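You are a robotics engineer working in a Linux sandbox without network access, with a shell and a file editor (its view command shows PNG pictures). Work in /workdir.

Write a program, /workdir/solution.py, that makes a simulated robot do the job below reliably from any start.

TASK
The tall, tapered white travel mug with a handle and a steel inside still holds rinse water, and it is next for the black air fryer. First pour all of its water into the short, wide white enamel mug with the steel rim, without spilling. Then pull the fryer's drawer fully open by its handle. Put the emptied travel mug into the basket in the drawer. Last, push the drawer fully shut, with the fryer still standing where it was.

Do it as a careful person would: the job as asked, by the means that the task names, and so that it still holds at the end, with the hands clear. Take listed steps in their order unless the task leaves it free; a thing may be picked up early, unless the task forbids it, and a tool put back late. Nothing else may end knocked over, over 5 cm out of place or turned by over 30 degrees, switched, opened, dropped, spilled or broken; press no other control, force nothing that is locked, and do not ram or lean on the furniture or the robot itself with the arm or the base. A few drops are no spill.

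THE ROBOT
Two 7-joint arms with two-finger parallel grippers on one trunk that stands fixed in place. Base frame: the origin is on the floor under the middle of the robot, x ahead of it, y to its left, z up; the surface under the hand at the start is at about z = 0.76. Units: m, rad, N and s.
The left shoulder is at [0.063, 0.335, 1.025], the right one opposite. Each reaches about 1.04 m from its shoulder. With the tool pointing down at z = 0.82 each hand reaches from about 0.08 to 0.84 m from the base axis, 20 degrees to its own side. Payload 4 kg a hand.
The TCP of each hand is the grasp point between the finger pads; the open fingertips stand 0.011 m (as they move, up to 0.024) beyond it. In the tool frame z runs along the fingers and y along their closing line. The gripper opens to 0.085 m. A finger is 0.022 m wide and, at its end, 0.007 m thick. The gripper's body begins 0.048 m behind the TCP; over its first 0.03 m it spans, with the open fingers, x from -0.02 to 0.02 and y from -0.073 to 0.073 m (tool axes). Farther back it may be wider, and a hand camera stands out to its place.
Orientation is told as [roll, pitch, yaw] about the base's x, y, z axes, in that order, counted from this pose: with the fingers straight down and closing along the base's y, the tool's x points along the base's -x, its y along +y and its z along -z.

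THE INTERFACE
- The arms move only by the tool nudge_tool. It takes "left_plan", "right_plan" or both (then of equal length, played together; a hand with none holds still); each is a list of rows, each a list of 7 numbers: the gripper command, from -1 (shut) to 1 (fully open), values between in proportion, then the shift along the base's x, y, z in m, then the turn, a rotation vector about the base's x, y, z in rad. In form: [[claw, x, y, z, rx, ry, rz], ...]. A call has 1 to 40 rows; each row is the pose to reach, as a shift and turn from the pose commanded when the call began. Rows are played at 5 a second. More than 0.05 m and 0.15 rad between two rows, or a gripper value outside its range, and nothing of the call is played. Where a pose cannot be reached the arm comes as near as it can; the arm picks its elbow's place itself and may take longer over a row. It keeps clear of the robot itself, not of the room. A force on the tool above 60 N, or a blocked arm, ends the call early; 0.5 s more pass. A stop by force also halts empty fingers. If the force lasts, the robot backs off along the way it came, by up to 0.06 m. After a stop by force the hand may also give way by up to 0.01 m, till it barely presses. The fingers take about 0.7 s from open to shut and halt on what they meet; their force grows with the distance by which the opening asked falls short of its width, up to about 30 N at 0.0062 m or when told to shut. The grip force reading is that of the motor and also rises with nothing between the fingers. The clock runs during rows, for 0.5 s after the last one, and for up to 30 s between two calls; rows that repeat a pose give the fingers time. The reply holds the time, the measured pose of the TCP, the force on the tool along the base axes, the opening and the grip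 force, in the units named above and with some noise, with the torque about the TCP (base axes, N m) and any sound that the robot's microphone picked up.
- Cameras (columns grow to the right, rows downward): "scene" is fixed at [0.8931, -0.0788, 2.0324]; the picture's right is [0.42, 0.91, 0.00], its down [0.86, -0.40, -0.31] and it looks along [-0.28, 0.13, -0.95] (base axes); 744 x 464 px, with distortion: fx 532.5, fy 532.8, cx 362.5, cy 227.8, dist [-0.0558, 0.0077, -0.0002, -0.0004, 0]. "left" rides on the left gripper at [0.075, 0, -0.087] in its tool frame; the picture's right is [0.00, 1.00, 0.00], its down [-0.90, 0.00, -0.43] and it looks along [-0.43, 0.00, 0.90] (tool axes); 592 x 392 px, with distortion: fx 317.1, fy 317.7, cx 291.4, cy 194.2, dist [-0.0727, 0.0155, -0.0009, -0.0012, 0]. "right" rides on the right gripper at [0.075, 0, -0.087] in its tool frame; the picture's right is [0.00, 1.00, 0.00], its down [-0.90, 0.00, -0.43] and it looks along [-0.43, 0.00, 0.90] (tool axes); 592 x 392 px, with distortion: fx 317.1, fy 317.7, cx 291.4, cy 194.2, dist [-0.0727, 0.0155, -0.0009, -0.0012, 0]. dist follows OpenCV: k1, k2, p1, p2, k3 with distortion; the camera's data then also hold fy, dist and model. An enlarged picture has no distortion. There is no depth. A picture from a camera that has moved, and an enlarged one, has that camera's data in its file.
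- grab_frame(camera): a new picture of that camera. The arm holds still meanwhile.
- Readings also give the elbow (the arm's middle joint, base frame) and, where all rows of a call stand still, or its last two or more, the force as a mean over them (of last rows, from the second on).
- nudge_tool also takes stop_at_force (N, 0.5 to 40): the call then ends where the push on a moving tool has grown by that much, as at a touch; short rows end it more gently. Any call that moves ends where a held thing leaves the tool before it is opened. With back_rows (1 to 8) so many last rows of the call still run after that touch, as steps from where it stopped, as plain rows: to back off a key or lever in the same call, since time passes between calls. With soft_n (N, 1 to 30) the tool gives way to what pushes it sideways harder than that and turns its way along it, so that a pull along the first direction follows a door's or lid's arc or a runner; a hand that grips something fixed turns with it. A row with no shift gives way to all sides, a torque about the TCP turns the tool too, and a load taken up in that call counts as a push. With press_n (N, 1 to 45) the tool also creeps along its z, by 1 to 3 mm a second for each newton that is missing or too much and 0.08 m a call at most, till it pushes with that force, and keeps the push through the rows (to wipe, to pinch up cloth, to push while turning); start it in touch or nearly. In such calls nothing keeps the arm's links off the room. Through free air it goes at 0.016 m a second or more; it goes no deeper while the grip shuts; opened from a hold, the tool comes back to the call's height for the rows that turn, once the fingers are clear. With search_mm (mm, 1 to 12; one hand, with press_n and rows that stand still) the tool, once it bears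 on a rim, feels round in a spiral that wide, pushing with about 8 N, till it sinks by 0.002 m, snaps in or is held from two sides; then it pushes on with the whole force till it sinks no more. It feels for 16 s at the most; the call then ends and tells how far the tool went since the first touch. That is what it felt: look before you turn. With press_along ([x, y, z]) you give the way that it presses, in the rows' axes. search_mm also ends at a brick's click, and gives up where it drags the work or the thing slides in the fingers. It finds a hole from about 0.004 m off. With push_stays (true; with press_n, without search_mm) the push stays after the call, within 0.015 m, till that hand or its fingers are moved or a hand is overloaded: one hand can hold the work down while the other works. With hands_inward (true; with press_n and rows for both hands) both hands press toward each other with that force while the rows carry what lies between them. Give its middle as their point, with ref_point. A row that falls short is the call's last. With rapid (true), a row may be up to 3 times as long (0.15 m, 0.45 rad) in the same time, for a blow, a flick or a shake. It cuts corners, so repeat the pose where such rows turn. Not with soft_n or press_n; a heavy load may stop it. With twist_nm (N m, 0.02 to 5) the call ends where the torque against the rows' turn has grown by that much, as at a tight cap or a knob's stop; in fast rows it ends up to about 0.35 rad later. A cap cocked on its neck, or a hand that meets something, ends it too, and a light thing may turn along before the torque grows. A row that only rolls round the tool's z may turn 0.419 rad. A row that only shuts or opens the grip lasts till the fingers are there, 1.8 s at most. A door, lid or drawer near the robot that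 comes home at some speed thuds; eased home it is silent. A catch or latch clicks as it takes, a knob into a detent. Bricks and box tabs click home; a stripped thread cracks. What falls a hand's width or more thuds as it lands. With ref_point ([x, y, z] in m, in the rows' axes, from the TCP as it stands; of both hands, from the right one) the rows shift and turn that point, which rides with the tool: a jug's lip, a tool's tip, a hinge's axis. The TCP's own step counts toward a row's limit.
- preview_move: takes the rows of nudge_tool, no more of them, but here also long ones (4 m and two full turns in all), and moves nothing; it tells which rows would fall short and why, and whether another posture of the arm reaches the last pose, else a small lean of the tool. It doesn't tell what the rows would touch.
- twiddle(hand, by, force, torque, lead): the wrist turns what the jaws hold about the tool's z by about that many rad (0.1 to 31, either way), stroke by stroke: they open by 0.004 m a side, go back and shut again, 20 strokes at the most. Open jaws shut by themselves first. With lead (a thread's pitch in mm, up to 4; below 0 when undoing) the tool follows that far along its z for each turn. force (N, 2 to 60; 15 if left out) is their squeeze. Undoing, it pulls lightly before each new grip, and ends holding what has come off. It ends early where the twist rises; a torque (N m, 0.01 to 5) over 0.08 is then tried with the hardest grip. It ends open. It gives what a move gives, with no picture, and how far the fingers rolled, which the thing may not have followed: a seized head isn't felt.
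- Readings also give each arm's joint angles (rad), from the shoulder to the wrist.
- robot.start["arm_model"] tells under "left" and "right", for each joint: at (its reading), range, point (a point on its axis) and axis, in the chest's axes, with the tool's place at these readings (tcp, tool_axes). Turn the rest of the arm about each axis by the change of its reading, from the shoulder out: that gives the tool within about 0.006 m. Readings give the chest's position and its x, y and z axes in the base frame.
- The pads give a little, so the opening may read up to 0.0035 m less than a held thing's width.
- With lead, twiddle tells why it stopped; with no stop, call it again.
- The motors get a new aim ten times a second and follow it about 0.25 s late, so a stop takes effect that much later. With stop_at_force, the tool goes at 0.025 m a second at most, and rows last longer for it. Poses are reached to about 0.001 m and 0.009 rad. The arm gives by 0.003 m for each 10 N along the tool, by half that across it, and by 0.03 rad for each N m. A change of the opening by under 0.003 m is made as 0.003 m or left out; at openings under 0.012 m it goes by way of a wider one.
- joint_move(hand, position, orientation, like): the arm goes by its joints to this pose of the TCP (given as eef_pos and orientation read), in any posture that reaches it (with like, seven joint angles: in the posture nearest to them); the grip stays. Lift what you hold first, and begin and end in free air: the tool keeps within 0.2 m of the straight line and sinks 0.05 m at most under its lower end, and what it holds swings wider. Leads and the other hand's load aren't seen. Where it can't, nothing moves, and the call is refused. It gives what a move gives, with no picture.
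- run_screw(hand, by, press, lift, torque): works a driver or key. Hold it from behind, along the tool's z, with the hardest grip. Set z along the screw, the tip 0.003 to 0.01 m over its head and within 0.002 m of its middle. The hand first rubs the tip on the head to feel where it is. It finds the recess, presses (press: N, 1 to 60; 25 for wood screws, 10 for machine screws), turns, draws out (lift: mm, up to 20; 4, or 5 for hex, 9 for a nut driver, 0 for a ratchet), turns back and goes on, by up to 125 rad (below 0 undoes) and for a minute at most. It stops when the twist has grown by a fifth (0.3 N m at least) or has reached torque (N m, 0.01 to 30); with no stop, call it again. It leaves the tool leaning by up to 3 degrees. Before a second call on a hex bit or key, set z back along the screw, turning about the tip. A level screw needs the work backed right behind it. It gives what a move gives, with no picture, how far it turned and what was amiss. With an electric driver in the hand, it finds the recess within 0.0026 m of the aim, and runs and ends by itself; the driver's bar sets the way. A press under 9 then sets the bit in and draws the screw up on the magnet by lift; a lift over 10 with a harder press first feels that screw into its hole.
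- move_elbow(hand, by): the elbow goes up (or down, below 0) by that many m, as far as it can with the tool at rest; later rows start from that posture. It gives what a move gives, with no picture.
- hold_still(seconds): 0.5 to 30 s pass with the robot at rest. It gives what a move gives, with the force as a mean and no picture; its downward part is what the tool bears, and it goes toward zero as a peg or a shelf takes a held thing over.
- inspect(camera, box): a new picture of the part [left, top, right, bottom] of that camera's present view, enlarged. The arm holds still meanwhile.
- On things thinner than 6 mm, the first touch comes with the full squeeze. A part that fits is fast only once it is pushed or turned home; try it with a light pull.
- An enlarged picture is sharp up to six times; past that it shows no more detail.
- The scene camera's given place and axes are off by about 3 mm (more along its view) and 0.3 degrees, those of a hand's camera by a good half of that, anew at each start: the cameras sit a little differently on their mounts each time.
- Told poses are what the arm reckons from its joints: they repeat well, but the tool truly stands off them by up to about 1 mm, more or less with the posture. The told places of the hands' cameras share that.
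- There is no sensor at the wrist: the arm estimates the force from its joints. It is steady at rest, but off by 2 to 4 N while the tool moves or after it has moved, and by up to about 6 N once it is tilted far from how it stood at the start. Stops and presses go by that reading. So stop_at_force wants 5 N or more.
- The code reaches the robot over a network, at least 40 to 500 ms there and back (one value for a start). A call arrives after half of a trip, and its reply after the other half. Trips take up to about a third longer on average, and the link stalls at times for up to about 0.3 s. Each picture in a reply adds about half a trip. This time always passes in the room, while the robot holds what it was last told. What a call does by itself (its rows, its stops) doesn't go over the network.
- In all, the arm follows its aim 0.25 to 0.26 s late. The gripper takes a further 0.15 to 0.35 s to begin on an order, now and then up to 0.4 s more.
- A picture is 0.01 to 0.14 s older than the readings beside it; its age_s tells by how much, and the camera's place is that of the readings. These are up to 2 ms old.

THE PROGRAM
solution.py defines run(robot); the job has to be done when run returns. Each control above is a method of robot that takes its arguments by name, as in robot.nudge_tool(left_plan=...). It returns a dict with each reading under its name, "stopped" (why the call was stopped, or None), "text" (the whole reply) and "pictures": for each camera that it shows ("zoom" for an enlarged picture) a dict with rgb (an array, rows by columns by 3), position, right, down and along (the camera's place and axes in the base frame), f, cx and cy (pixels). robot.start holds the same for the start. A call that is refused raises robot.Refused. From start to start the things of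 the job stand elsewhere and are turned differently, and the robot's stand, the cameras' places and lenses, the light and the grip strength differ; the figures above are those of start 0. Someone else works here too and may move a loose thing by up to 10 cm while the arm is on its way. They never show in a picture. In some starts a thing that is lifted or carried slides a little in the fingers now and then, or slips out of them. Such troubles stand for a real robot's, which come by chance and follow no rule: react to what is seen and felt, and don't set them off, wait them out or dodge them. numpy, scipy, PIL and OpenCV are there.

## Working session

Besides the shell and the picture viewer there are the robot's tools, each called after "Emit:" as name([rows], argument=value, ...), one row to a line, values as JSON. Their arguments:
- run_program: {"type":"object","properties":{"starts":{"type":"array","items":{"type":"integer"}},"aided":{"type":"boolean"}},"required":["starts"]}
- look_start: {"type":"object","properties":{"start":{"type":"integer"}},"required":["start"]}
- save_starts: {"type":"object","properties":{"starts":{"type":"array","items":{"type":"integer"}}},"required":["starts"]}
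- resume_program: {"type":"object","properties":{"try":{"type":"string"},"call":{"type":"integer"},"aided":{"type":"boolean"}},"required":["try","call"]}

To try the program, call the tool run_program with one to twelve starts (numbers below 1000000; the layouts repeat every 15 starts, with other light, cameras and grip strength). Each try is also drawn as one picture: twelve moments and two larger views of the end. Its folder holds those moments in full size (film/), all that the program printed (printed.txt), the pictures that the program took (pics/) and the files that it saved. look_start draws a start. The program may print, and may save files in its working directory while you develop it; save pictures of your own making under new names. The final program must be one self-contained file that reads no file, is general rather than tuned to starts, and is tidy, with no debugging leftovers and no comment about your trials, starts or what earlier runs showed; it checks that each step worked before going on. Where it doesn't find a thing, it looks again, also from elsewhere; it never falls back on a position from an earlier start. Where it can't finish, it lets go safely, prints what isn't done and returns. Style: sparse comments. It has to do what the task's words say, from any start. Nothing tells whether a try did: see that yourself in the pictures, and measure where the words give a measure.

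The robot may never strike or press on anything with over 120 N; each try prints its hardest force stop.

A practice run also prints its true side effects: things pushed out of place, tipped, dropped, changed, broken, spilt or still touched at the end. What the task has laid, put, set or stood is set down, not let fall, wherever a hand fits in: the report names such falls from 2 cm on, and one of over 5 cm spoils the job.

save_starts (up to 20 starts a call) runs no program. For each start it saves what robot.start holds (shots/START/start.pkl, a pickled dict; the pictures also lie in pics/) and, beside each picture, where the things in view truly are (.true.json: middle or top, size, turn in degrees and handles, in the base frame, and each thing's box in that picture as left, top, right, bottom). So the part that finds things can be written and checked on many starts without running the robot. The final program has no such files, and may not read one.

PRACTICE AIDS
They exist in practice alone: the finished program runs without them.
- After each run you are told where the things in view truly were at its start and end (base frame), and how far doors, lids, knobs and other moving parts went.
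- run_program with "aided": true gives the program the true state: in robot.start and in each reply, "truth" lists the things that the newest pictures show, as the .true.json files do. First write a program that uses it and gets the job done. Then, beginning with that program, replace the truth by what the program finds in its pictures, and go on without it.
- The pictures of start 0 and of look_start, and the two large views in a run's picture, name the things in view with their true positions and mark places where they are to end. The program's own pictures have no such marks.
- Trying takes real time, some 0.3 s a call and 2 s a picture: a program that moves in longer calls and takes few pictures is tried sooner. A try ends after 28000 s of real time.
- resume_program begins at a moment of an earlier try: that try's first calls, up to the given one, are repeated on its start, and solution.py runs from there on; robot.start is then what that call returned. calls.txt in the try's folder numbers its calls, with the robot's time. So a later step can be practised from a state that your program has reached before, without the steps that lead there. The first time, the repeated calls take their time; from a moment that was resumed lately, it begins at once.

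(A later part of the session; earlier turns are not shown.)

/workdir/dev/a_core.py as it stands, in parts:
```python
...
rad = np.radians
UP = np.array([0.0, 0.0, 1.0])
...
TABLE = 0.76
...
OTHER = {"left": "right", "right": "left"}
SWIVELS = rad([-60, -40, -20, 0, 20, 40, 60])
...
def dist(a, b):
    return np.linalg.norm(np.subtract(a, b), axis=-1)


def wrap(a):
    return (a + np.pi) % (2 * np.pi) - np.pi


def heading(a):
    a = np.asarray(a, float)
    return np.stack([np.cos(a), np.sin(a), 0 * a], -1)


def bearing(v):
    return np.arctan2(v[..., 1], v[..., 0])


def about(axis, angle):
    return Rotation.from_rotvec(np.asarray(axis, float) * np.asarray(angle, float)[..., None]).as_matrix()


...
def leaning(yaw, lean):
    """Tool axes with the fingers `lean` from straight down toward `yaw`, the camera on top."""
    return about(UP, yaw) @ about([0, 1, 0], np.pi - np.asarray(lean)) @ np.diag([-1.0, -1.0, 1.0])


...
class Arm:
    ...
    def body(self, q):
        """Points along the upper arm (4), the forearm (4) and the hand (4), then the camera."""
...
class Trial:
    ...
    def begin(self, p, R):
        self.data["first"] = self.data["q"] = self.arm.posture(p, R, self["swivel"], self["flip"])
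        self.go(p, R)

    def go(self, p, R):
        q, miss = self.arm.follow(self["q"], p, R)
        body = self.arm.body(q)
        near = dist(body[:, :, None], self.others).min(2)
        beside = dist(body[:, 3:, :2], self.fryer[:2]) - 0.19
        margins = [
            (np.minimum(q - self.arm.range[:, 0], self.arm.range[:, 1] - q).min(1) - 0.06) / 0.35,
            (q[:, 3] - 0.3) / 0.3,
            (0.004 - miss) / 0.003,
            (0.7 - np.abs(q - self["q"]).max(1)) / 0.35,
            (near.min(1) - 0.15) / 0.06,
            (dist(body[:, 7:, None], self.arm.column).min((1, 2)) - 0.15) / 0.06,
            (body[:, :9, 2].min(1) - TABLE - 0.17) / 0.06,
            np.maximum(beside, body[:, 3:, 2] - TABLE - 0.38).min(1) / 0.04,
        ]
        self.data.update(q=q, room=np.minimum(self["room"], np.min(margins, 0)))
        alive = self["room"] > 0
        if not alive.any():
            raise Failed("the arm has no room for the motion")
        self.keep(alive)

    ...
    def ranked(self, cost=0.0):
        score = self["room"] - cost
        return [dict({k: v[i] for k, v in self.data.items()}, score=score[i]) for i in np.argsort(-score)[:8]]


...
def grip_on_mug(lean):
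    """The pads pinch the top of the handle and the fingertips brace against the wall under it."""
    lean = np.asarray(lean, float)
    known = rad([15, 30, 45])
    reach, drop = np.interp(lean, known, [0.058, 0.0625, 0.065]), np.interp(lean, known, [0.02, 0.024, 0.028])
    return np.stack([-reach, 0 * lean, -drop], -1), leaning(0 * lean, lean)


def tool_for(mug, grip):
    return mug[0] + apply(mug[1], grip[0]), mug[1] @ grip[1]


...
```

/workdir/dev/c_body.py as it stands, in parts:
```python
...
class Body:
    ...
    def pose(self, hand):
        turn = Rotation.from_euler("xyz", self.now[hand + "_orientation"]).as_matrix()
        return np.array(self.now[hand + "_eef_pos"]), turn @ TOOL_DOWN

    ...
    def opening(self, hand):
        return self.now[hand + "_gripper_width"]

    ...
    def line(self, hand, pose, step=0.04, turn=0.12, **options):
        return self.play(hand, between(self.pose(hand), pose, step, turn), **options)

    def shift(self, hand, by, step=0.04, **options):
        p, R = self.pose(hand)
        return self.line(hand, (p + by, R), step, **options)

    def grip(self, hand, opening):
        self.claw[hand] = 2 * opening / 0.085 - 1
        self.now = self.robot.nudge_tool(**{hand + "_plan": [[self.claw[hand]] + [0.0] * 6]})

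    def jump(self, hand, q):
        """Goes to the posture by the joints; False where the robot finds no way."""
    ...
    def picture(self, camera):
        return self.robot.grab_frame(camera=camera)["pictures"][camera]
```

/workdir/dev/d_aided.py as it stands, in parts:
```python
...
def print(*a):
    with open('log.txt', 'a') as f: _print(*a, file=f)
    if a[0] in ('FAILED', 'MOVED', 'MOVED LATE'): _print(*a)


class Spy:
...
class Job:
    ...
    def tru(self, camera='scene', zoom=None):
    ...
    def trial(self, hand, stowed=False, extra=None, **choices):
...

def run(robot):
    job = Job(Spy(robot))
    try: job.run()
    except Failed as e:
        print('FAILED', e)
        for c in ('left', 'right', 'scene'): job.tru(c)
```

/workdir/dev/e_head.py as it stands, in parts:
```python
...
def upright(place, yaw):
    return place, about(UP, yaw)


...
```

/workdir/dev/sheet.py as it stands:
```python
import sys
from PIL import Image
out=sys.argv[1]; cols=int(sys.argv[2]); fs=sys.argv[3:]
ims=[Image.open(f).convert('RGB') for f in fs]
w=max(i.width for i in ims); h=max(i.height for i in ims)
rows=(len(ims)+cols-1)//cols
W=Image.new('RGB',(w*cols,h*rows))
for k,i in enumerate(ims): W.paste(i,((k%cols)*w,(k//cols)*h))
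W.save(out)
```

```bash
cd /workdir; python3 - <<'E'
s=open('dev/d_aided.py').read()
open('dev/e_head.py','w').write(s[:s.index('\n\ndef run(robot):')]+'\n')
s=open('dev/a_core.py').read()
s=s.replace("(body[:, :9, 2].min(1) - TABLE - 0.17) / 0.06,","(body[:, :9, 2].min(1) - TABLE - 0.1) / 0.04,")
open('dev/a_core.py','w').write(s)
E
cat > dev/e8.py <<'E'

def inhand(job, hand, tag):
    b = job.body; b.picture('scene')
    a = [t for t in job.robot.truth if t['name'] == 'travel mug']
    if not a:
        b.picture(hand); a = [t for t in job.robot.truth if t['name'] == 'travel mug']
    p, R = b.pose(hand)
    print('IN', tag, b.now['clock'], np.round((np.array(a[0]['centre']) - p)*1000), a[0]['yaw'], a[0]['tilt'], 'w', b.opening(hand), b.now[hand+'_gripper_force'], 'z', p[2].round(3))

def run(robot):
    job = Job(Spy(robot)); b = job.body
    job.tru('scene'); LEAN, Z = 68, 0.06
    best = []
    for hand in OTHER:
        try:
            t = job.trial(hand, True, way=job.yaw + np.pi + rad([-45, -30, -15, 0, 15, 30, 45]), swivel=SWIVELS, flip=[0, 1])
            def at(way, back, z): 
                R = leaning(way, rad(LEAN) + 0*way); return job.mug + (Z - 0.124 + z)*UP - back*heading(way), R
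            t.begin(*at(t['way'], 0.08, 0.15))
            for bk, z in ((0.08, 0.07), (0.08, 0), (0, 0), (0, 0.08), (0, 0.15)): t.go(*at(t['way'], bk, z))
            cupd = np.abs(wrap(bearing(job.cup - job.mug) - t['way'] - np.pi))
            best.append(dict(t.ranked(1.0*(cupd < 0.6))[0], hand=hand))
        except Failed: pass
    plan = max(best, key=lambda p: p['score']); hand = plan['hand']; way = plan['way']
    print('IN plan', hand, np.degrees(wrap(way)), plan['room'], np.degrees(plan['swivel']))
    o = OTHER[hand]
    b.shift(o, np.array([0, 0.25 if o == 'left' else -0.25, 0.1]))
    print('IN jump', b.jump(hand, plan['first']))
    b.line(hand, at(way, 0.08, 0)); job.tru(hand)
    print('IN approach', b.line(hand, at(way, 0, 0), 0.005, stop_at_force=8))
    inhand(job, hand, 'open'); b.picture(hand)
    b.grip(hand, 0); inhand(job, hand, 'shut'); b.picture(hand)
    for z in (0.02, 0.04, 0.06, 0.08, 0.1, 0.12):
        b.line(hand, at(way, 0, z), 0.01); inhand(job, hand, 'lift')
    for k in range(8):
        b.line(hand, at(way, 0.1*(1 - k % 2), 0.12), 0.015); inhand(job, hand, 'carry')
    b.picture(hand)
    b.line(hand, at(way, 0, 0.03), 0.015); b.shift(hand, -0.04*UP, 0.003, stop_at_force=6); b.grip(hand, 0.085); inhand(job, hand, 'down')
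E
cat dev/a_core.py dev/c_body.py dev/e_head.py dev/e8.py > solution.py
```

```text
(no output)
```

Emit:
run_program(starts=[3,8,12], aided=true)

```text
start 3: the program ran to its end; ended at 67 s after 44 calls; force stops 0; side effects: none; picture: runs/013_start3/film.png
truly, at the start (base frame, m): travel mug middle [0.469, 0.184, 0.822], turned -92.0 degrees; enamel mug middle [0.243, -0.128, 0.799], turned 101.0 degrees; air fryer drawer middle [0.803, 0.156, 0.864], slid to 0.0 (shut 0.0, open 0.235)
truly, at the end (base frame, m): travel mug middle [0.469, 0.183, 0.822], turned -92.0 degrees; enamel mug middle [0.243, -0.128, 0.799], turned 101.0 degrees; air fryer drawer middle [0.803, 0.156, 0.864], slid to 0.0 (shut 0.0, open 0.235); tumbler lid middle [0.592, -0.012, 0.768], turned -70.0 degrees; transfer sheet box middle [0.704, 0.391, 0.783], turned 43.0 degrees; tape dispenser middle [0.634, 0.488, 0.801], turned 43.0 degrees; tape drum middle [0.647, 0.5, 0.825], turned to -0.0 degrees (shut 0.0, open 360.0); narrow heat tape roll middle [0.645, 0.502, 0.824], turned 43.0 degrees; basket release button middle [0.771, 0.081, 0.95], slid to -0.0 (shut 0.0, open 0.005); green silicone wrap hasp middle [0.757, 0.009, 0.774], turned to 128.0 degrees (shut 0.0, open -80.0); green silicone wrap latch bar middle [0.757, 0.011, 0.764], turned 95.0 degrees; button guard middle [0.77, 0.08, 0.956], slid to 0.0 (shut 0.0, open 0.022); air fryer middle [0.836, 0.23, 0.912], turned -113.0 degrees; air fryer timer dial middle [0.797, 0.142, 1.045], turned to 0.0 degrees (shut 0.0, open 300.0); air fryer temperature dial middle [0.819, 0.189, 1.066], turned to 0.0 degrees (shut 0.0, open 240.0); green silicone wrap middle [0.766, -0.101, 0.762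], its own corners [[0.83, -0.201, 0.766], [0.814, 0.008, 0.766], [0.702, -0.001, 0.766], [0.719, -0.21, 0.766]], 100% lying open
truly, parts that move: air fryer drawer slides from 0 (shut) to 235 (open) mm: 0 at the start, 0 to 0 on the way, 0 at the end; tape drum turns from 0 (shut) to 360 (open) degrees: -0 at the start, -0 to -0 on the way, -0 at the end; basket release button slides from 0 (shut) to 5 (open) mm: -0 at the start, -0 to -0 on the way, -0 at the end; button guard slides from 0 (shut) to 22 (open) mm: 0 at the start, 0 to 0 on the way, 0 at the end; air fryer timer dial turns from 0 (shut) to 300 (open) degrees: 0 at the start, 0 to 0 on the way, 0 at the end; air fryer temperature dial turns from 0 (shut) to 240 (open) degrees: 0 at the start, 0 to 0 on the way, 0 at the end; green silicone wrap hasp turns from 0 (shut) to -80 (open) degrees: 128 at the start, 128 to 128 on the way, 128 at the end

start 8: the program ran to its end; ended at 61 s after 44 calls; force stops 0; side effects: travel mug is still touched; picture: runs/013_start8/film.png
truly, at the start (base frame, m): travel mug middle [0.423, 0.128, 0.822], turned 28.0 degrees; enamel mug middle [0.269, -0.244, 0.799], turned 153.0 degrees; air fryer drawer middle [0.803, 0.156, 0.864], slid to 0.0 (shut 0.0, open 0.235)
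truly, at the end (base frame, m): travel mug middle [0.422, 0.127, 0.822], turned 24.0 degrees; enamel mug middle [0.269, -0.244, 0.799], turned 153.0 degrees; air fryer drawer middle [0.803, 0.156, 0.864], slid to 0.0 (shut 0.0, open 0.235); tumbler lid middle [0.592, -0.012, 0.768], turned -70.0 degrees; basket release button middle [0.771, 0.081, 0.95], slid to -0.0 (shut 0.0, open 0.005); button guard middle [0.77, 0.08, 0.956], slid to 0.0 (shut 0.0, open 0.022); green silicone wrap hasp middle [0.757, 0.009, 0.774], turned to 128.0 degrees (shut 0.0, open -80.0); green silicone wrap latch bar middle [0.757, 0.011, 0.764], turned 95.0 degrees; transfer sheet box middle [0.704, 0.391, 0.783], turned 43.0 degrees; air fryer timer dial middle [0.797, 0.142, 1.045], turned to 0.0 degrees (shut 0.0, open 300.0); green silicone wrap middle [0.766, -0.101, 0.762], its own corners [[0.83, -0.201, 0.766], [0.814, 0.008, 0.766], [0.702, -0.001, 0.766], [0.719, -0.21, 0.766]], 100% lying open; tape dispenser middle [0.634, 0.488, 0.801], turned 43.0 degrees
truly, parts that move: air fryer drawer slides from 0 (shut) to 235 (open) mm: 0 at the start, 0 to 0 on the way, 0 at the end; button guard slides from 0 (shut) to 22 (open) mm: 0 at the start, 0 to 0 on the way, 0 at the end; basket release button slides from 0 (shut) to 5 (open) mm: -0 at the start, -0 to -0 on the way, -0 at the end; green silicone wrap hasp turns from 0 (shut) to -80 (open) degrees: 128 at the start, 128 to 128 on the way, 128 at the end; air fryer timer dial turns from 0 (shut) to 300 (open) degrees: 0 at the start, 0 to 0 on the way, 0 at the end; tape drum turns from 0 (shut) to 360 (open) degrees: -0 at the start, -0 to -0 on the way, -0 at the end; air fryer temperature dial turns from 0 (shut)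 to 240 (open) degrees: 0 at the start, 0 to 0 on the way, 0 at the end

start 12: the program ran to its end; ended at 47 s after 44 calls; force stops 0; side effects: none; picture: runs/013_start12/film.png
truly, at the start (base frame, m): travel mug middle [0.404, -0.025, 0.822], turned 110.0 degrees; enamel mug middle [0.403, -0.224, 0.799], turned 160.0 degrees; air fryer drawer middle [0.803, 0.206, 0.864], slid to 0.0 (shut 0.0, open 0.235)
truly, at the end (base frame, m): travel mug middle [0.402, -0.027, 0.822], turned 114.0 degrees; enamel mug middle [0.403, -0.224, 0.799], turned 160.0 degrees; air fryer drawer middle [0.803, 0.206, 0.864], slid to 0.0 (shut 0.0, open 0.235); tumbler lid middle [0.592, 0.038, 0.768], turned -70.0 degrees; butcher paper sheet middle [0.59, -0.266, 0.76], its own corners [[0.572, -0.117, 0.76], [0.47, -0.357, 0.761], [0.608, -0.415, 0.761], [0.71, -0.176, 0.76]], 100% lying open; green silicone wrap middle [0.766, -0.051, 0.762], its own corners [[0.83, -0.151, 0.766], [0.814, 0.058, 0.766], [0.702, 0.049, 0.766], [0.719, -0.16, 0.766]], 100% lying open; green silicone wrap hasp middle [0.757, 0.059, 0.774], turned to 128.0 degrees (shut 0.0, open -80.0); green silicone wrap latch bar middle [0.757, 0.061, 0.764], turned 95.0 degrees; green silicone wrap hook bar middle [0.775, -0.166, 0.764], turned 95.0 degrees; basket release button middle [0.771, 0.131, 0.95], slid to -0.0 (shut 0.0, open 0.005); button guard middle [0.77, 0.13, 0.956], slid to 0.0 (shut 0.0, open 0.022)
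truly, parts that move: air fryer drawer slides from 0 (shut) to 235 (open) mm: 0 at the start, 0 to 0 on the way, 0 at the end; button guard slides from 0 (shut) to 22 (open) mm: 0 at the start, 0 to 0 on the way, 0 at the end; basket release button slides from 0 (shut) to 5 (open) mm: -0 at the start, -0 to -0 on the way, -0 at the end; green silicone wrap hasp turns from 0 (shut) to -80 (open) degrees: 128 at the start, 128 to 128 on the way, 128 at the end; air fryer timer dial turns from 0 (shut) to 300 (open) degrees: 0 at the start, 0 to 0 on the way, 0 at the end; teal silicone wrap hasp turns from 0 (shut) to -80 (open) degrees: 124 at the start, 124 to 124 on the way, 124 at the end
```

```bash
cd /workdir; for s in 3 8 12; do echo == $s; grep -E '^IN|stopped' runs/013_start$s/log.txt | cut -c1-170; done
```

```text
== 3
IN plan left -106.99999999999996 1.0 20.0
IN jump True
IN approach True
IN open 13.5 [ -1. -17.   1.] -92.0 0 w 0.0853 0.0 z 0.821
IN shut 17.2 [ -1. -19.   1.] -91.0 0 w 0.082 33.4 z 0.821
IN lift 20.1 [ -1. -19.   1.] -92.0 1 w 0.082 33.3 z 0.84
IN lift 22.5 [ -1. -19.   1.] -92.0 1 w 0.082 33.7 z 0.86
IN lift 24.6 [ -1. -18.   1.] -92.0 1 w 0.082 33.4 z 0.88
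IN lift 26.9 [ -2. -19.   2.] -92.0 1 w 0.082 33.4 z 0.899
IN lift 29.4 [ -2. -18.   2.] -92.0 0 w 0.082 33.8 z 0.92
IN lift 31.6 [ -1. -18.   1.] -92.0 1 w 0.082 33.7 z 0.94
IN carry 34.7 [ -2. -18.   1.] -92.0 1 w 0.082 33.7 z 0.94
IN carry 37.9 [ -1. -18.   2.] -92.0 0 w 0.082 33.4 z 0.94
IN carry 41.1 [ -1. -18.   1.] -92.0 0 w 0.082 33.6 z 0.94
IN carry 44.1 [ -1. -18.   1.] -92.0 1 w 0.082 33.8 z 0.94
IN carry 47.4 [ -2. -18.   1.] -92.0 1 w 0.082 33.2 z 0.94
IN carry 50.7 [ -1. -18.   1.] -92.0 1 w 0.082 33.7 z 0.94
IN carry 53.9 [ -1. -19.   2.] -92.0 1 w 0.082 33.2 z 0.94
IN carry 56.9 [ -1. -18.   2.] -92.0 0 w 0.082 33.6 z 0.94
  # 42 64.4 nudge left [0.4698, 0.201, 0.8203] F [-1.1, -3.0, -2.0] w 0.082 33.1 stopped in row 13 (left hand): the force on the tool changed by as much as was asked; the
IN down 66.0 [ -1. -18.   2.] -92.0 0 w 0.0853 0.0 z 0.82
== 8
IN plan right -2.0000000000000027 0.17981687087308962 -40.0
IN jump True
IN approach True
IN open 23.5 [15.  9.  2.] 29.0 0 w 0.0853 0.1 z 0.82
IN shut 26.3 [17.  8.  2.] 28.0 0 w 0.0809 34.6 z 0.82
IN lift 28.0 [16.  9.  2.] 29.0 0 w 0.0809 35.2 z 0.84
IN lift 30.8 [ 13.   6. -37.] 24.0 5 w 0.083 34.0 z 0.86
IN lift 32.4 [ 13.   6. -37.] 24.0 4 w 0.083 33.7 z 0.88
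IN lift 33.9 [ 13.   5. -38.] 24.0 4 w 0.083 33.6 z 0.901
IN lift 35.3 [ 13.   5. -38.] 24.0 5 w 0.083 33.1 z 0.92
IN lift 36.9 [ 13.   6. -37.] 24.0 5 w 0.083 34.8 z 0.94
IN carry 39.2 [ 13.   6. -37.] 25.0 4 w 0.083 34.3 z 0.94
IN carry 41.5 [ 14.   5. -37.] 25.0 4 w 0.083 33.6 z 0.94
IN carry 43.9 [ 13.   6. -37.] 25.0 5 w 0.083 33.6 z 0.94
IN carry 46.2 [ 13.   5. -37.] 25.0 5 w 0.083 33.6 z 0.941
IN carry 48.5 [ 14.   6. -37.] 24.0 5 w 0.083 33.7 z 0.94
IN carry 50.9 [ 13.   6. -37.] 25.0 5 w 0.083 33.7 z 0.941
IN carry 53.2 [ 13.   6. -37.] 24.0 5 w 0.083 34.0 z 0.939
IN carry 55.6 [ 13.   5. -37.] 25.0 5 w 0.083 33.4 z 0.941
  # 42 59.5 nudge right [0.4069, 0.121, 0.8608] F [-0.1, 1.4, -0.4] w 0.083 34.0 stopped in row 3 (right hand): the force on the tool changed by as much as was asked; the
IN down 60.8 [ 15.   7. -39.] 24.0 1 w 0.0853 0.1 z 0.861
== 12
IN plan right 139.99999999999994 0.7510193513188168 -59.99999999999999
IN jump True
IN approach True
IN open 11.6 [-6. 16.  2.] 110.0 0 w 0.0851 0.1 z 0.82
IN shut 13.8 [-7. 16.  2.] 110.0 0 w 0.0813 27.2 z 0.82
IN lift 15.3 [-7. 16.  2.] 110.0 1 w 0.0813 26.4 z 0.84
IN lift 16.6 [-7. 17.  2.] 110.0 1 w 0.0813 26.6 z 0.86
IN lift 18.8 [ -7.  12. -45.] 114.0 4 w 0.0832 26.7 z 0.879
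IN lift 20.2 [ -6.  14. -51.] 114.0 3 w 0.0835 26.8 z 0.901
IN lift 21.6 [ -6.  14. -51.] 114.0 3 w 0.0835 26.3 z 0.92
IN lift 23.1 [ -6.  13. -51.] 114.0 3 w 0.0835 26.8 z 0.94
IN carry 25.4 [ -7.  14. -50.] 114.0 3 w 0.0835 26.5 z 0.939
IN carry 27.7 [ -6.  14. -51.] 114.0 3 w 0.0835 26.9 z 0.941
IN carry 30.0 [ -5.  14. -51.] 114.0 3 w 0.0835 27.1 z 0.939
IN carry 32.3 [ -6.  13. -51.] 114.0 3 w 0.0835 26.9 z 0.94
IN carry 34.8 [ -6.  14. -50.] 115.0 3 w 0.0835 26.9 z 0.94
IN carry 37.1 [ -6.  14. -51.] 114.0 3 w 0.0835 26.9 z 0.94
IN carry 39.4 [ -6.  13. -51.] 114.0 3 w 0.0835 26.4 z 0.94
IN carry 41.7 [ -6.  14. -51.] 114.0 3 w 0.0835 26.9 z 0.941
  # 42 45.5 nudge right [0.4104, -0.0418, 0.8625] F [3.4, -0.7, -3.3] w 0.0832 25.6 stopped in row 3 (right hand): the force on the tool changed by as much as was asked; 
IN down 46.9 [ -8.  15. -41.] 114.0 0 w 0.0851 0.1 z 0.862
```

```bash
cd /workdir; cat > dev/e9.py <<'E'

def run(robot):
    job = Job(Spy(robot)); b = job.body
    job.tru('scene'); hand = 'left'
    b.shift('right', np.array([0, -0.25, 0.1]))
    t = job.trial(hand, True, swivel=SWIVELS, flip=[0]); t.begin(*tool_for(upright(job.mug + 0.1*UP, job.yaw), grip_on_mug(rad(15)))); b.jump(hand, t.ranked(0.1*abs(t['swivel']))[0]['q']); b.grip(hand, 0.04)
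    for lean, r_, z_ in ((0, .055, .089), (0, .055, .086), (0, .055, .092), (0, .058, .089), (0, .053, .089), (10, .057, .089), (10, .057, .086), (10, .060, .086), (20, .060, .086), (20, .060, .082), (20, .063, .082), (30, .063, .078), (30, .063, .074), (40, .066, .072)):
        job.tru(hand)
        grip = (np.array([-r_, 0, z_ - 0.124]), leaning(0., rad(lean)))
        p, R = tool_for(upright(job.mug, job.yaw), grip); m0 = job.mug
        ok = b.line(hand, (p - 0.06*R[:, 2], R)) and b.line(hand, (p, R), 0.005, stop_at_force=8)
        b.grip(hand, 0); w = b.opening(hand); job.tru(hand); moved = dist(m0, job.mug)
        b.shift(hand, 0.02*UP, 0.005); b.picture(hand)
        a = [t for t in job.robot.truth if t['name'] == 'travel mug'][0]
        print('IN', lean, r_, z_, ok, 'w', w, b.opening(hand), 'moved', moved.round(4), 'z', a['centre'][2], 'tilt', a['tilt'])
        b.line(hand, (p, R), 0.004, stop_at_force=10)
        b.grip(hand, 0.04)
        b.line(hand, (p - 0.07*R[:, 2], R))
E
cat dev/a_core.py dev/c_body.py dev/e_head.py dev/e9.py > solution.py
```

```text
(no output)
```

Emit:
run_program(starts=[1], aided=true)

```text
start 1: the program ran to its end; ended at 219 s after 144 calls; force stops 0; side effects: none; picture: runs/014_start1/film.png
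truly, at the start (base frame, m): travel mug middle [0.319, 0.067, 0.822], turned -139.0 degrees; enamel mug middle [0.411, -0.096, 0.799], turned -7.0 degrees; air fryer drawer middle [0.803, 0.156, 0.864], slid to 0.0 (shut 0.0, open 0.235)
truly, at the end (base frame, m): travel mug middle [0.314, 0.073, 0.822], turned -154.0 degrees; enamel mug middle [0.411, -0.096, 0.799], turned -7.0 degrees; air fryer drawer middle [0.803, 0.156, 0.864], slid to 0.0 (shut 0.0, open 0.235); tumbler lid middle [0.592, -0.012, 0.768], turned -70.0 degrees
truly, parts that move: air fryer drawer slides from 0 (shut) to 235 (open) mm: 0 at the start, 0 to 0 on the way, 0 at the end
```

```bash
cd /workdir; grep -E '^IN|stopped' runs/014_start1/log.txt | cut -c1-170; ls runs/014_start1/pics | head -12
```

```text
IN 0 0.055 0.089 True w 0.0122 0.0122 moved 0.0014 z 0.842 tilt 1
IN 0 0.055 0.086 True w 0.013 0.013 moved 0.0014 z 0.837 tilt 5
  # 22 45.3 nudge left [0.2883, 0.0446, 0.849] F [2.3, 0.3, 1.4] w 0.013 16.9 stopped in row 6 (left hand): the force on the tool changed by as much as was asked; the com
IN 0 0.055 0.092 True w 0.0133 0.0137 moved 0.001 z 0.839 tilt 6
IN 0 0.058 0.089 True w 0.013 0.013 moved 0.0014 z 0.84 tilt 4
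IN 0 0.053 0.089 True w 0.013 0.0122 moved 0.003 z 0.841 tilt 2
IN 10 0.057 0.089 True w 0.013 0.013 moved 0.001 z 0.842 tilt 0
IN 10 0.057 0.086 True w 0.013 0.013 moved 0.0 z 0.842 tilt 0
IN 10 0.06 0.086 True w 0.013 0.013 moved 0.0022 z 0.84 tilt 0
IN 20 0.06 0.086 True w 0.0144 0.0144 moved 0.001 z 0.843 tilt 1
IN 20 0.06 0.082 True w 0.0148 0.0148 moved 0.002 z 0.843 tilt 1
IN 20 0.063 0.082 True w 0.0166 0.0158 moved 0.0 z 0.831 tilt 13
IN 30 0.063 0.078 True w 0.0158 0.0158 moved 0.0 z 0.832 tilt 11
IN 30 0.063 0.074 True w 0.0166 0.0166 moved 0.0003 z 0.831 tilt 14
IN 40 0.066 0.072 True w 0.0166 0.0166 moved 0.0003 z 0.831 tilt 15
000_left.json
000_left.png
000_right.json
000_right.png
000_scene.json
000_scene.png
001_scene.json
001_scene.png
006_left.json
006_left.png
011_left.json
011_left.png
```

```bash
cd /workdir; python3 dev/sheet.py /tmp/a.png 2 $(ls runs/014_start1/pics/*left.png | sed -n '3p;4p;18p;19p')
```

```text
(no output)
```

View /tmp/a.png

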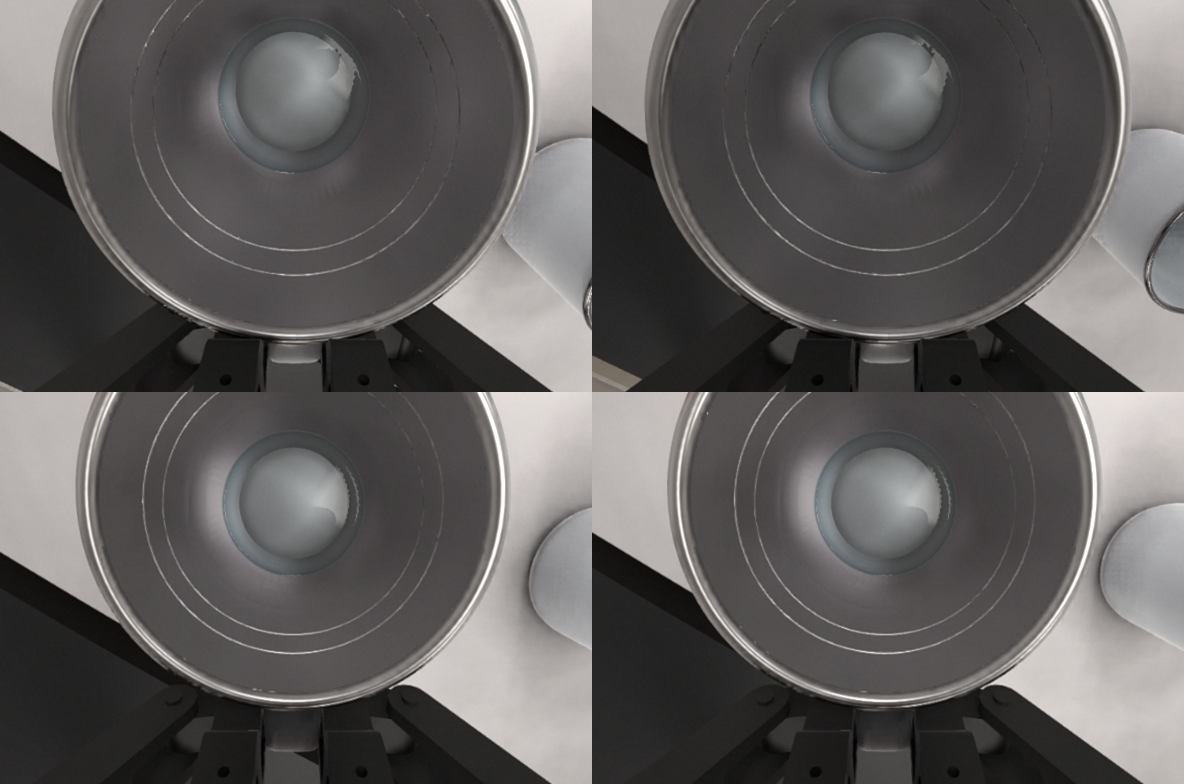

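```bash
cd /workdir; cat > dev/e10.py <<'E'

def inhand(job, hand, tag):
    b = job.body; b.picture(hand)
    a = [t for t in job.robot.truth if t['name'] == 'travel mug']
    if not a:
        b.picture('scene'); a = [t for t in job.robot.truth if t['name'] == 'travel mug']
    p, R = b.pose(hand)
    if a: print('IN', tag, b.now['clock'], np.round((np.array(a[0]['centre']) - p) @ R*1000), a[0]['yaw'], a[0]['tilt'], 'w', b.opening(hand), b.now[hand+'_gripper_force'], 'z', p[2].round(3))

def run(robot):
    job = Job(Spy(robot)); b = job.body
    job.tru('scene')
    grip = (np.array([-0.057, 0, 0.087 - 0.124]), leaning(0., rad(10)))
    def at(z, side=0, tilt=0):
        R = about(UP, job.yaw) @ about([0, 1, 0], rad(tilt))
        return tool_for((home + z*UP + [0.0, side, 0], R), grip)
    best = []; home = job.mug
    for hand in OTHER:
        try:
            t = job.trial(hand, True, swivel=SWIVELS, flip=[0, 1])
            t.begin(*at(0.12))
            for a in ((0.06,), (0,), (0.06,), (0.12,), (0.12, 0.1), (0.12, 0, 15), (0.12, 0, 30), (0.12, 0, 50)): t.go(*at(*a))
            best.append(dict(t.ranked()[0], hand=hand))
        except Failed: pass
    plan = max(best, key=lambda p: p['score']); hand = plan['hand']
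    o = OTHER[hand]
    b.shift(o, np.array([0, 0.25 if o == 'left' else -0.25, 0.1]))
    b.grip(hand, 0.04); b.jump(hand, plan['first'])
    for rep in range(2):
        job.tru(hand); home = job.mug
        b.line(hand, at(0.05)); b.line(hand, at(0), 0.005, stop_at_force=8)
        b.grip(hand, 0); inhand(job, hand, 'shut')
        for z in (0.02, 0.04, 0.06, 0.12):
            b.line(hand, at(z), 0.01); inhand(job, hand, 'lift')
        for k in range(4):
            b.line(hand, at(0.12, 0.1*(1 - k % 2)), 0.015); inhand(job, hand, 'carry')
        for k in (25, 50, 0):
            b.line(hand, at(0.12, 0, k), 0.015, 0.06); inhand(job, hand, 'tilt %d' % k)
        b.line(hand, at(0.02), 0.015); b.shift(hand, -0.03*UP, 0.003, stop_at_force=6); b.grip(hand, 0.04); inhand(job, hand, 'down')
        b.shift(hand, 0.1*UP)
    p, R = b.pose(hand); b.line(hand, (p + 0.1*UP, leaning(np.pi, 0.)))
E
cat dev/a_core.py dev/c_body.py dev/e_head.py dev/e10.py > solution.py
```

```text
(no output)
```

Emit:
run_program(starts=[3,5,8,10,12], aided=true)

```text
start 3: the program ran to its end; ended at 127 s after 69 calls; force stops 0; side effects: none; picture: runs/015_start3/film.png
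truly, at the start (base frame, m): travel mug middle [0.469, 0.184, 0.822], turned -92.0 degrees; enamel mug middle [0.243, -0.128, 0.799], turned 101.0 degrees; air fryer drawer middle [0.803, 0.156, 0.864], slid to 0.0 (shut 0.0, open 0.235)
truly, at the end (base frame, m): travel mug middle [0.468, 0.187, 0.822], turned -92.0 degrees; enamel mug middle [0.243, -0.128, 0.799], turned 101.0 degrees; air fryer drawer middle [0.803, 0.156, 0.864], slid to 0.0 (shut 0.0, open 0.235); button guard middle [0.77, 0.08, 0.956], slid to 0.0 (shut 0.0, open 0.022); basket release button middle [0.771, 0.081, 0.95], slid to -0.0 (shut 0.0, open 0.005); air fryer timer dial middle [0.797, 0.142, 1.045], turned to 0.0 degrees (shut 0.0, open 300.0); tumbler lid middle [0.592, -0.012, 0.768], turned -70.0 degrees; air fryer temperature dial middle [0.819, 0.189, 1.066], turned to 0.0 degrees (shut 0.0, open 240.0); air fryer middle [0.836, 0.23, 0.912], turned -113.0 degrees; green silicone wrap hasp middle [0.757, 0.009, 0.774], turned to 128.0 degrees (shut 0.0, open -80.0); green silicone wrap latch bar middle [0.757, 0.011, 0.764], turned 95.0 degrees; transfer sheet box middle [0.704, 0.391, 0.783], turned 43.0 degrees
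truly, parts that move: air fryer drawer slides from 0 (shut) to 235 (open) mm: 0 at the start, 0 to 0 on the way, 0 at the end; button guard slides from 0 (shut) to 22 (open) mm: 0 at the start, 0 to 0 on the way, 0 at the end; basket release button slides from 0 (shut) to 5 (open) mm: -0 at the start, -0 to -0 on the way, -0 at the end; air fryer timer dial turns from 0 (shut) to 300 (open) degrees: 0 at the start, 0 to 0 on the way, 0 at the end; air fryer temperature dial turns from 0 (shut) to 240 (open) degrees: 0 at the start, 0 to 0 on the way, 0 at the end; green silicone wrap hasp turns from 0 (shut) to -80 (open) degrees: 128 at the start, 128 to 128 on the way, 128 at the end; tape drum turns from 0 (shut) to 360 (open) degrees: -0 at the start, -0 to -0 on the way, -0 at the end

start 5: the program ran to its end; ended at 87 s after 69 calls; force stops 0; side effects: none; picture: runs/015_start5/film.png
truly, at the start (base frame, m): travel mug middle [0.321, 0.002, 0.822], turned -85.0 degrees; enamel mug middle [0.415, -0.366, 0.799], turned -95.0 degrees; air fryer drawer middle [0.803, 0.156, 0.864], slid to 0.0 (shut 0.0, open 0.235)
truly, at the end (base frame, m): travel mug middle [0.322, 0.002, 0.822], turned -85.0 degrees; enamel mug middle [0.415, -0.366, 0.799], turned -95.0 degrees; air fryer drawer middle [0.803, 0.156, 0.864], slid to 0.0 (shut 0.0, open 0.235); tumbler lid middle [0.592, -0.012, 0.768], turned -70.0 degrees
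truly, parts that move: air fryer drawer slides from 0 (shut) to 235 (open) mm: 0 at the start, 0 to 0 on the way, 0 at the end; green silicone wrap hasp turns from 0 (shut) to -80 (open) degrees: 128 at the start, 128 to 128 on the way, 128 at the end; button guard slides from 0 (shut) to 22 (open) mm: 0 at the start, 0 to 0 on the way, 0 at the end; basket release button slides from 0 (shut) to 5 (open) mm: -0 at the start, -0 to -0 on the way, -0 at the end

start 8: the program ran to its end; ended at 88 s after 69 calls; force stops 0; side effects: none; picture: runs/015_start8/film.png
truly, at the start (base frame, m): travel mug middle [0.423, 0.128, 0.822], turned 28.0 degrees; enamel mug middle [0.269, -0.244, 0.799], turned 153.0 degrees; air fryer drawer middle [0.803, 0.156, 0.864], slid to 0.0 (shut 0.0, open 0.235)
truly, at the end (base frame, m): travel mug middle [0.425, 0.128, 0.822], turned 28.0 degrees; enamel mug middle [0.269, -0.244, 0.799], turned 153.0 degrees; air fryer drawer middle [0.803, 0.156, 0.864], slid to 0.0 (shut 0.0, open 0.235); button guard middle [0.77, 0.08, 0.956], slid to 0.0 (shut 0.0, open 0.022); basket release button middle [0.771, 0.081, 0.95], slid to -0.0 (shut 0.0, open 0.005); air fryer timer dial middle [0.797, 0.142, 1.045], turned to 0.0 degrees (shut 0.0, open 300.0); tumbler lid middle [0.592, -0.012, 0.768], turned -70.0 degrees; air fryer temperature dial middle [0.819, 0.189, 1.066], turned to 0.0 degrees (shut 0.0, open 240.0); air fryer middle [0.836, 0.23, 0.912], turned -113.0 degrees; green silicone wrap hasp middle [0.757, 0.009, 0.774], turned to 128.0 degrees (shut 0.0, open -80.0); green silicone wrap latch bar middle [0.757, 0.011, 0.764], turned 95.0 degrees; transfer sheet box middle [0.704,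 0.391, 0.783], turned 43.0 degrees
truly, parts that move: air fryer drawer slides from 0 (shut) to 235 (open) mm: 0 at the start, 0 to 0 on the way, 0 at the end; button guard slides from 0 (shut) to 22 (open) mm: 0 at the start, 0 to 0 on the way, 0 at the end; basket release button slides from 0 (shut) to 5 (open) mm: -0 at the start, -0 to -0 on the way, -0 at the end; air fryer timer dial turns from 0 (shut) to 300 (open) degrees: 0 at the start, 0 to 0 on the way, 0 at the end; air fryer temperature dial turns from 0 (shut) to 240 (open) degrees: 0 at the start, 0 to 0 on the way, 0 at the end; green silicone wrap hasp turns from 0 (shut) to -80 (open) degrees: 128 at the start, 128 to 128 on the way, 128 at the end; tape drum turns from 0 (shut) to 360 (open) degrees: -0 at the start, -0 to -0 on the way, -0 at the end

start 10: the program ran to its end; ended at 86 s after 69 calls; force stops 0; side effects: none; picture: runs/015_start10/film.png
truly, at the start (base frame, m): travel mug middle [0.519, 0.166, 0.822], turned -63.0 degrees; enamel mug middle [0.272, -0.133, 0.799], turned 170.0 degrees; air fryer drawer middle [0.803, 0.156, 0.864], slid to 0.0 (shut 0.0, open 0.235)
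truly, at the end (base frame, m): travel mug middle [0.519, 0.166, 0.822], turned -63.0 degrees; enamel mug middle [0.272, -0.133, 0.799], turned 170.0 degrees; air fryer drawer middle [0.803, 0.156, 0.864], slid to 0.0 (shut 0.0, open 0.235); button guard middle [0.77, 0.08, 0.956], slid to 0.0 (shut 0.0, open 0.022); basket release button middle [0.771, 0.081, 0.95], slid to -0.0 (shut 0.0, open 0.005); air fryer timer dial middle [0.797, 0.142, 1.045], turned to 0.0 degrees (shut 0.0, open 300.0); air fryer temperature dial middle [0.819, 0.189, 1.066], turned to 0.0 degrees (shut 0.0, open 240.0); tumbler lid middle [0.592, -0.012, 0.768], turned -70.0 degrees; air fryer middle [0.836, 0.23, 0.912], turned -113.0 degrees; green silicone wrap hasp middle [0.757, 0.009, 0.774], turned to 128.0 degrees (shut 0.0, open -80.0); green silicone wrap latch bar middle [0.757, 0.011, 0.764], turned 95.0 degrees; transfer sheet box middle [0.704, 0.391, 0.783], turned 43.0 degrees; green silicone wrap middle [0.766, -0.101, 0.762], its own corners [[0.83, -0.201, 0.766], [0.814, 0.008, 0.766], [0.702, -0.001, 0.766], [0.719, -0.21, 0.766]], 100% lying open; tape drum middle [0.647, 0.5, 0.825], turned to -0.0 degrees (shut 0.0, open 360.0); narrow heat tape roll middle [0.645, 0.502, 0.824], turned 43.0 degrees
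truly, parts that move: air fryer drawer slides from 0 (shut) to 235 (open) mm: 0 at the start, 0 to 0 on the way, 0 at the end; button guard slides from 0 (shut) to 22 (open) mm: 0 at the start, 0 to 0 on the way, 0 at the end; basket release button slides from 0 (shut) to 5 (open) mm: -0 at the start, -0 to -0 on the way, -0 at the end; air fryer timer dial turns from 0 (shut) to 300 (open) degrees: 0 at the start, 0 to 0 on the way, 0 at the end; air fryer temperature dial turns from 0 (shut) to 240 (open) degrees: 0 at the start, 0 to 0 on the way, 0 at the end; green silicone wrap hasp turns from 0 (shut) to -80 (open) degrees: 128 at the start, 128 to 128 on the way, 128 at the end; tape drum turns from 0 (shut) to 360 (open) degrees: -0 at the start, -0 to -0 on the way, -0 at the end

start 12: the program ran to its end; ended at 97 s after 69 calls; force stops 0; side effects: none; picture: runs/015_start12/film.png
truly, at the start (base frame, m): travel mug middle [0.404, -0.025, 0.822], turned 110.0 degrees; enamel mug middle [0.403, -0.224, 0.799], turned 160.0 degrees; air fryer drawer middle [0.803, 0.206, 0.864], slid to 0.0 (shut 0.0, open 0.235)
truly, at the end (base frame, m): travel mug middle [0.404, -0.026, 0.822], turned 110.0 degrees; enamel mug middle [0.403, -0.224, 0.799], turned 160.0 degrees; air fryer drawer middle [0.803, 0.206, 0.864], slid to 0.0 (shut 0.0, open 0.235); tumbler lid middle [0.592, 0.038, 0.768], turned -70.0 degrees; button guard middle [0.77, 0.13, 0.956], slid to 0.0 (shut 0.0, open 0.022); basket release button middle [0.771, 0.131, 0.95], slid to -0.0 (shut 0.0, open 0.005); air fryer timer dial middle [0.797, 0.192, 1.045], turned to 0.0 degrees (shut 0.0, open 300.0); butcher paper sheet middle [0.59, -0.266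, 0.76], its own corners [[0.572, -0.117, 0.76], [0.47, -0.357, 0.761], [0.608, -0.415, 0.761], [0.71, -0.176, 0.76]], 100% lying open
truly, parts that move: air fryer drawer slides from 0 (shut) to 235 (open) mm: 0 at the start, 0 to 0 on the way, 0 at the end; button guard slides from 0 (shut) to 22 (open) mm: 0 at the start, 0 to 0 on the way, 0 at the end; basket release button slides from 0 (shut) to 5 (open) mm: -0 at the start, -0 to -0 on the way, -0 at the end; green silicone wrap hasp turns from 0 (shut) to -80 (open) degrees: 128 at the start, 128 to 128 on the way, 128 at the end; air fryer timer dial turns from 0 (shut) to 300 (open) degrees: 0 at the start, 0 to 0 on the way, 0 at the end
```

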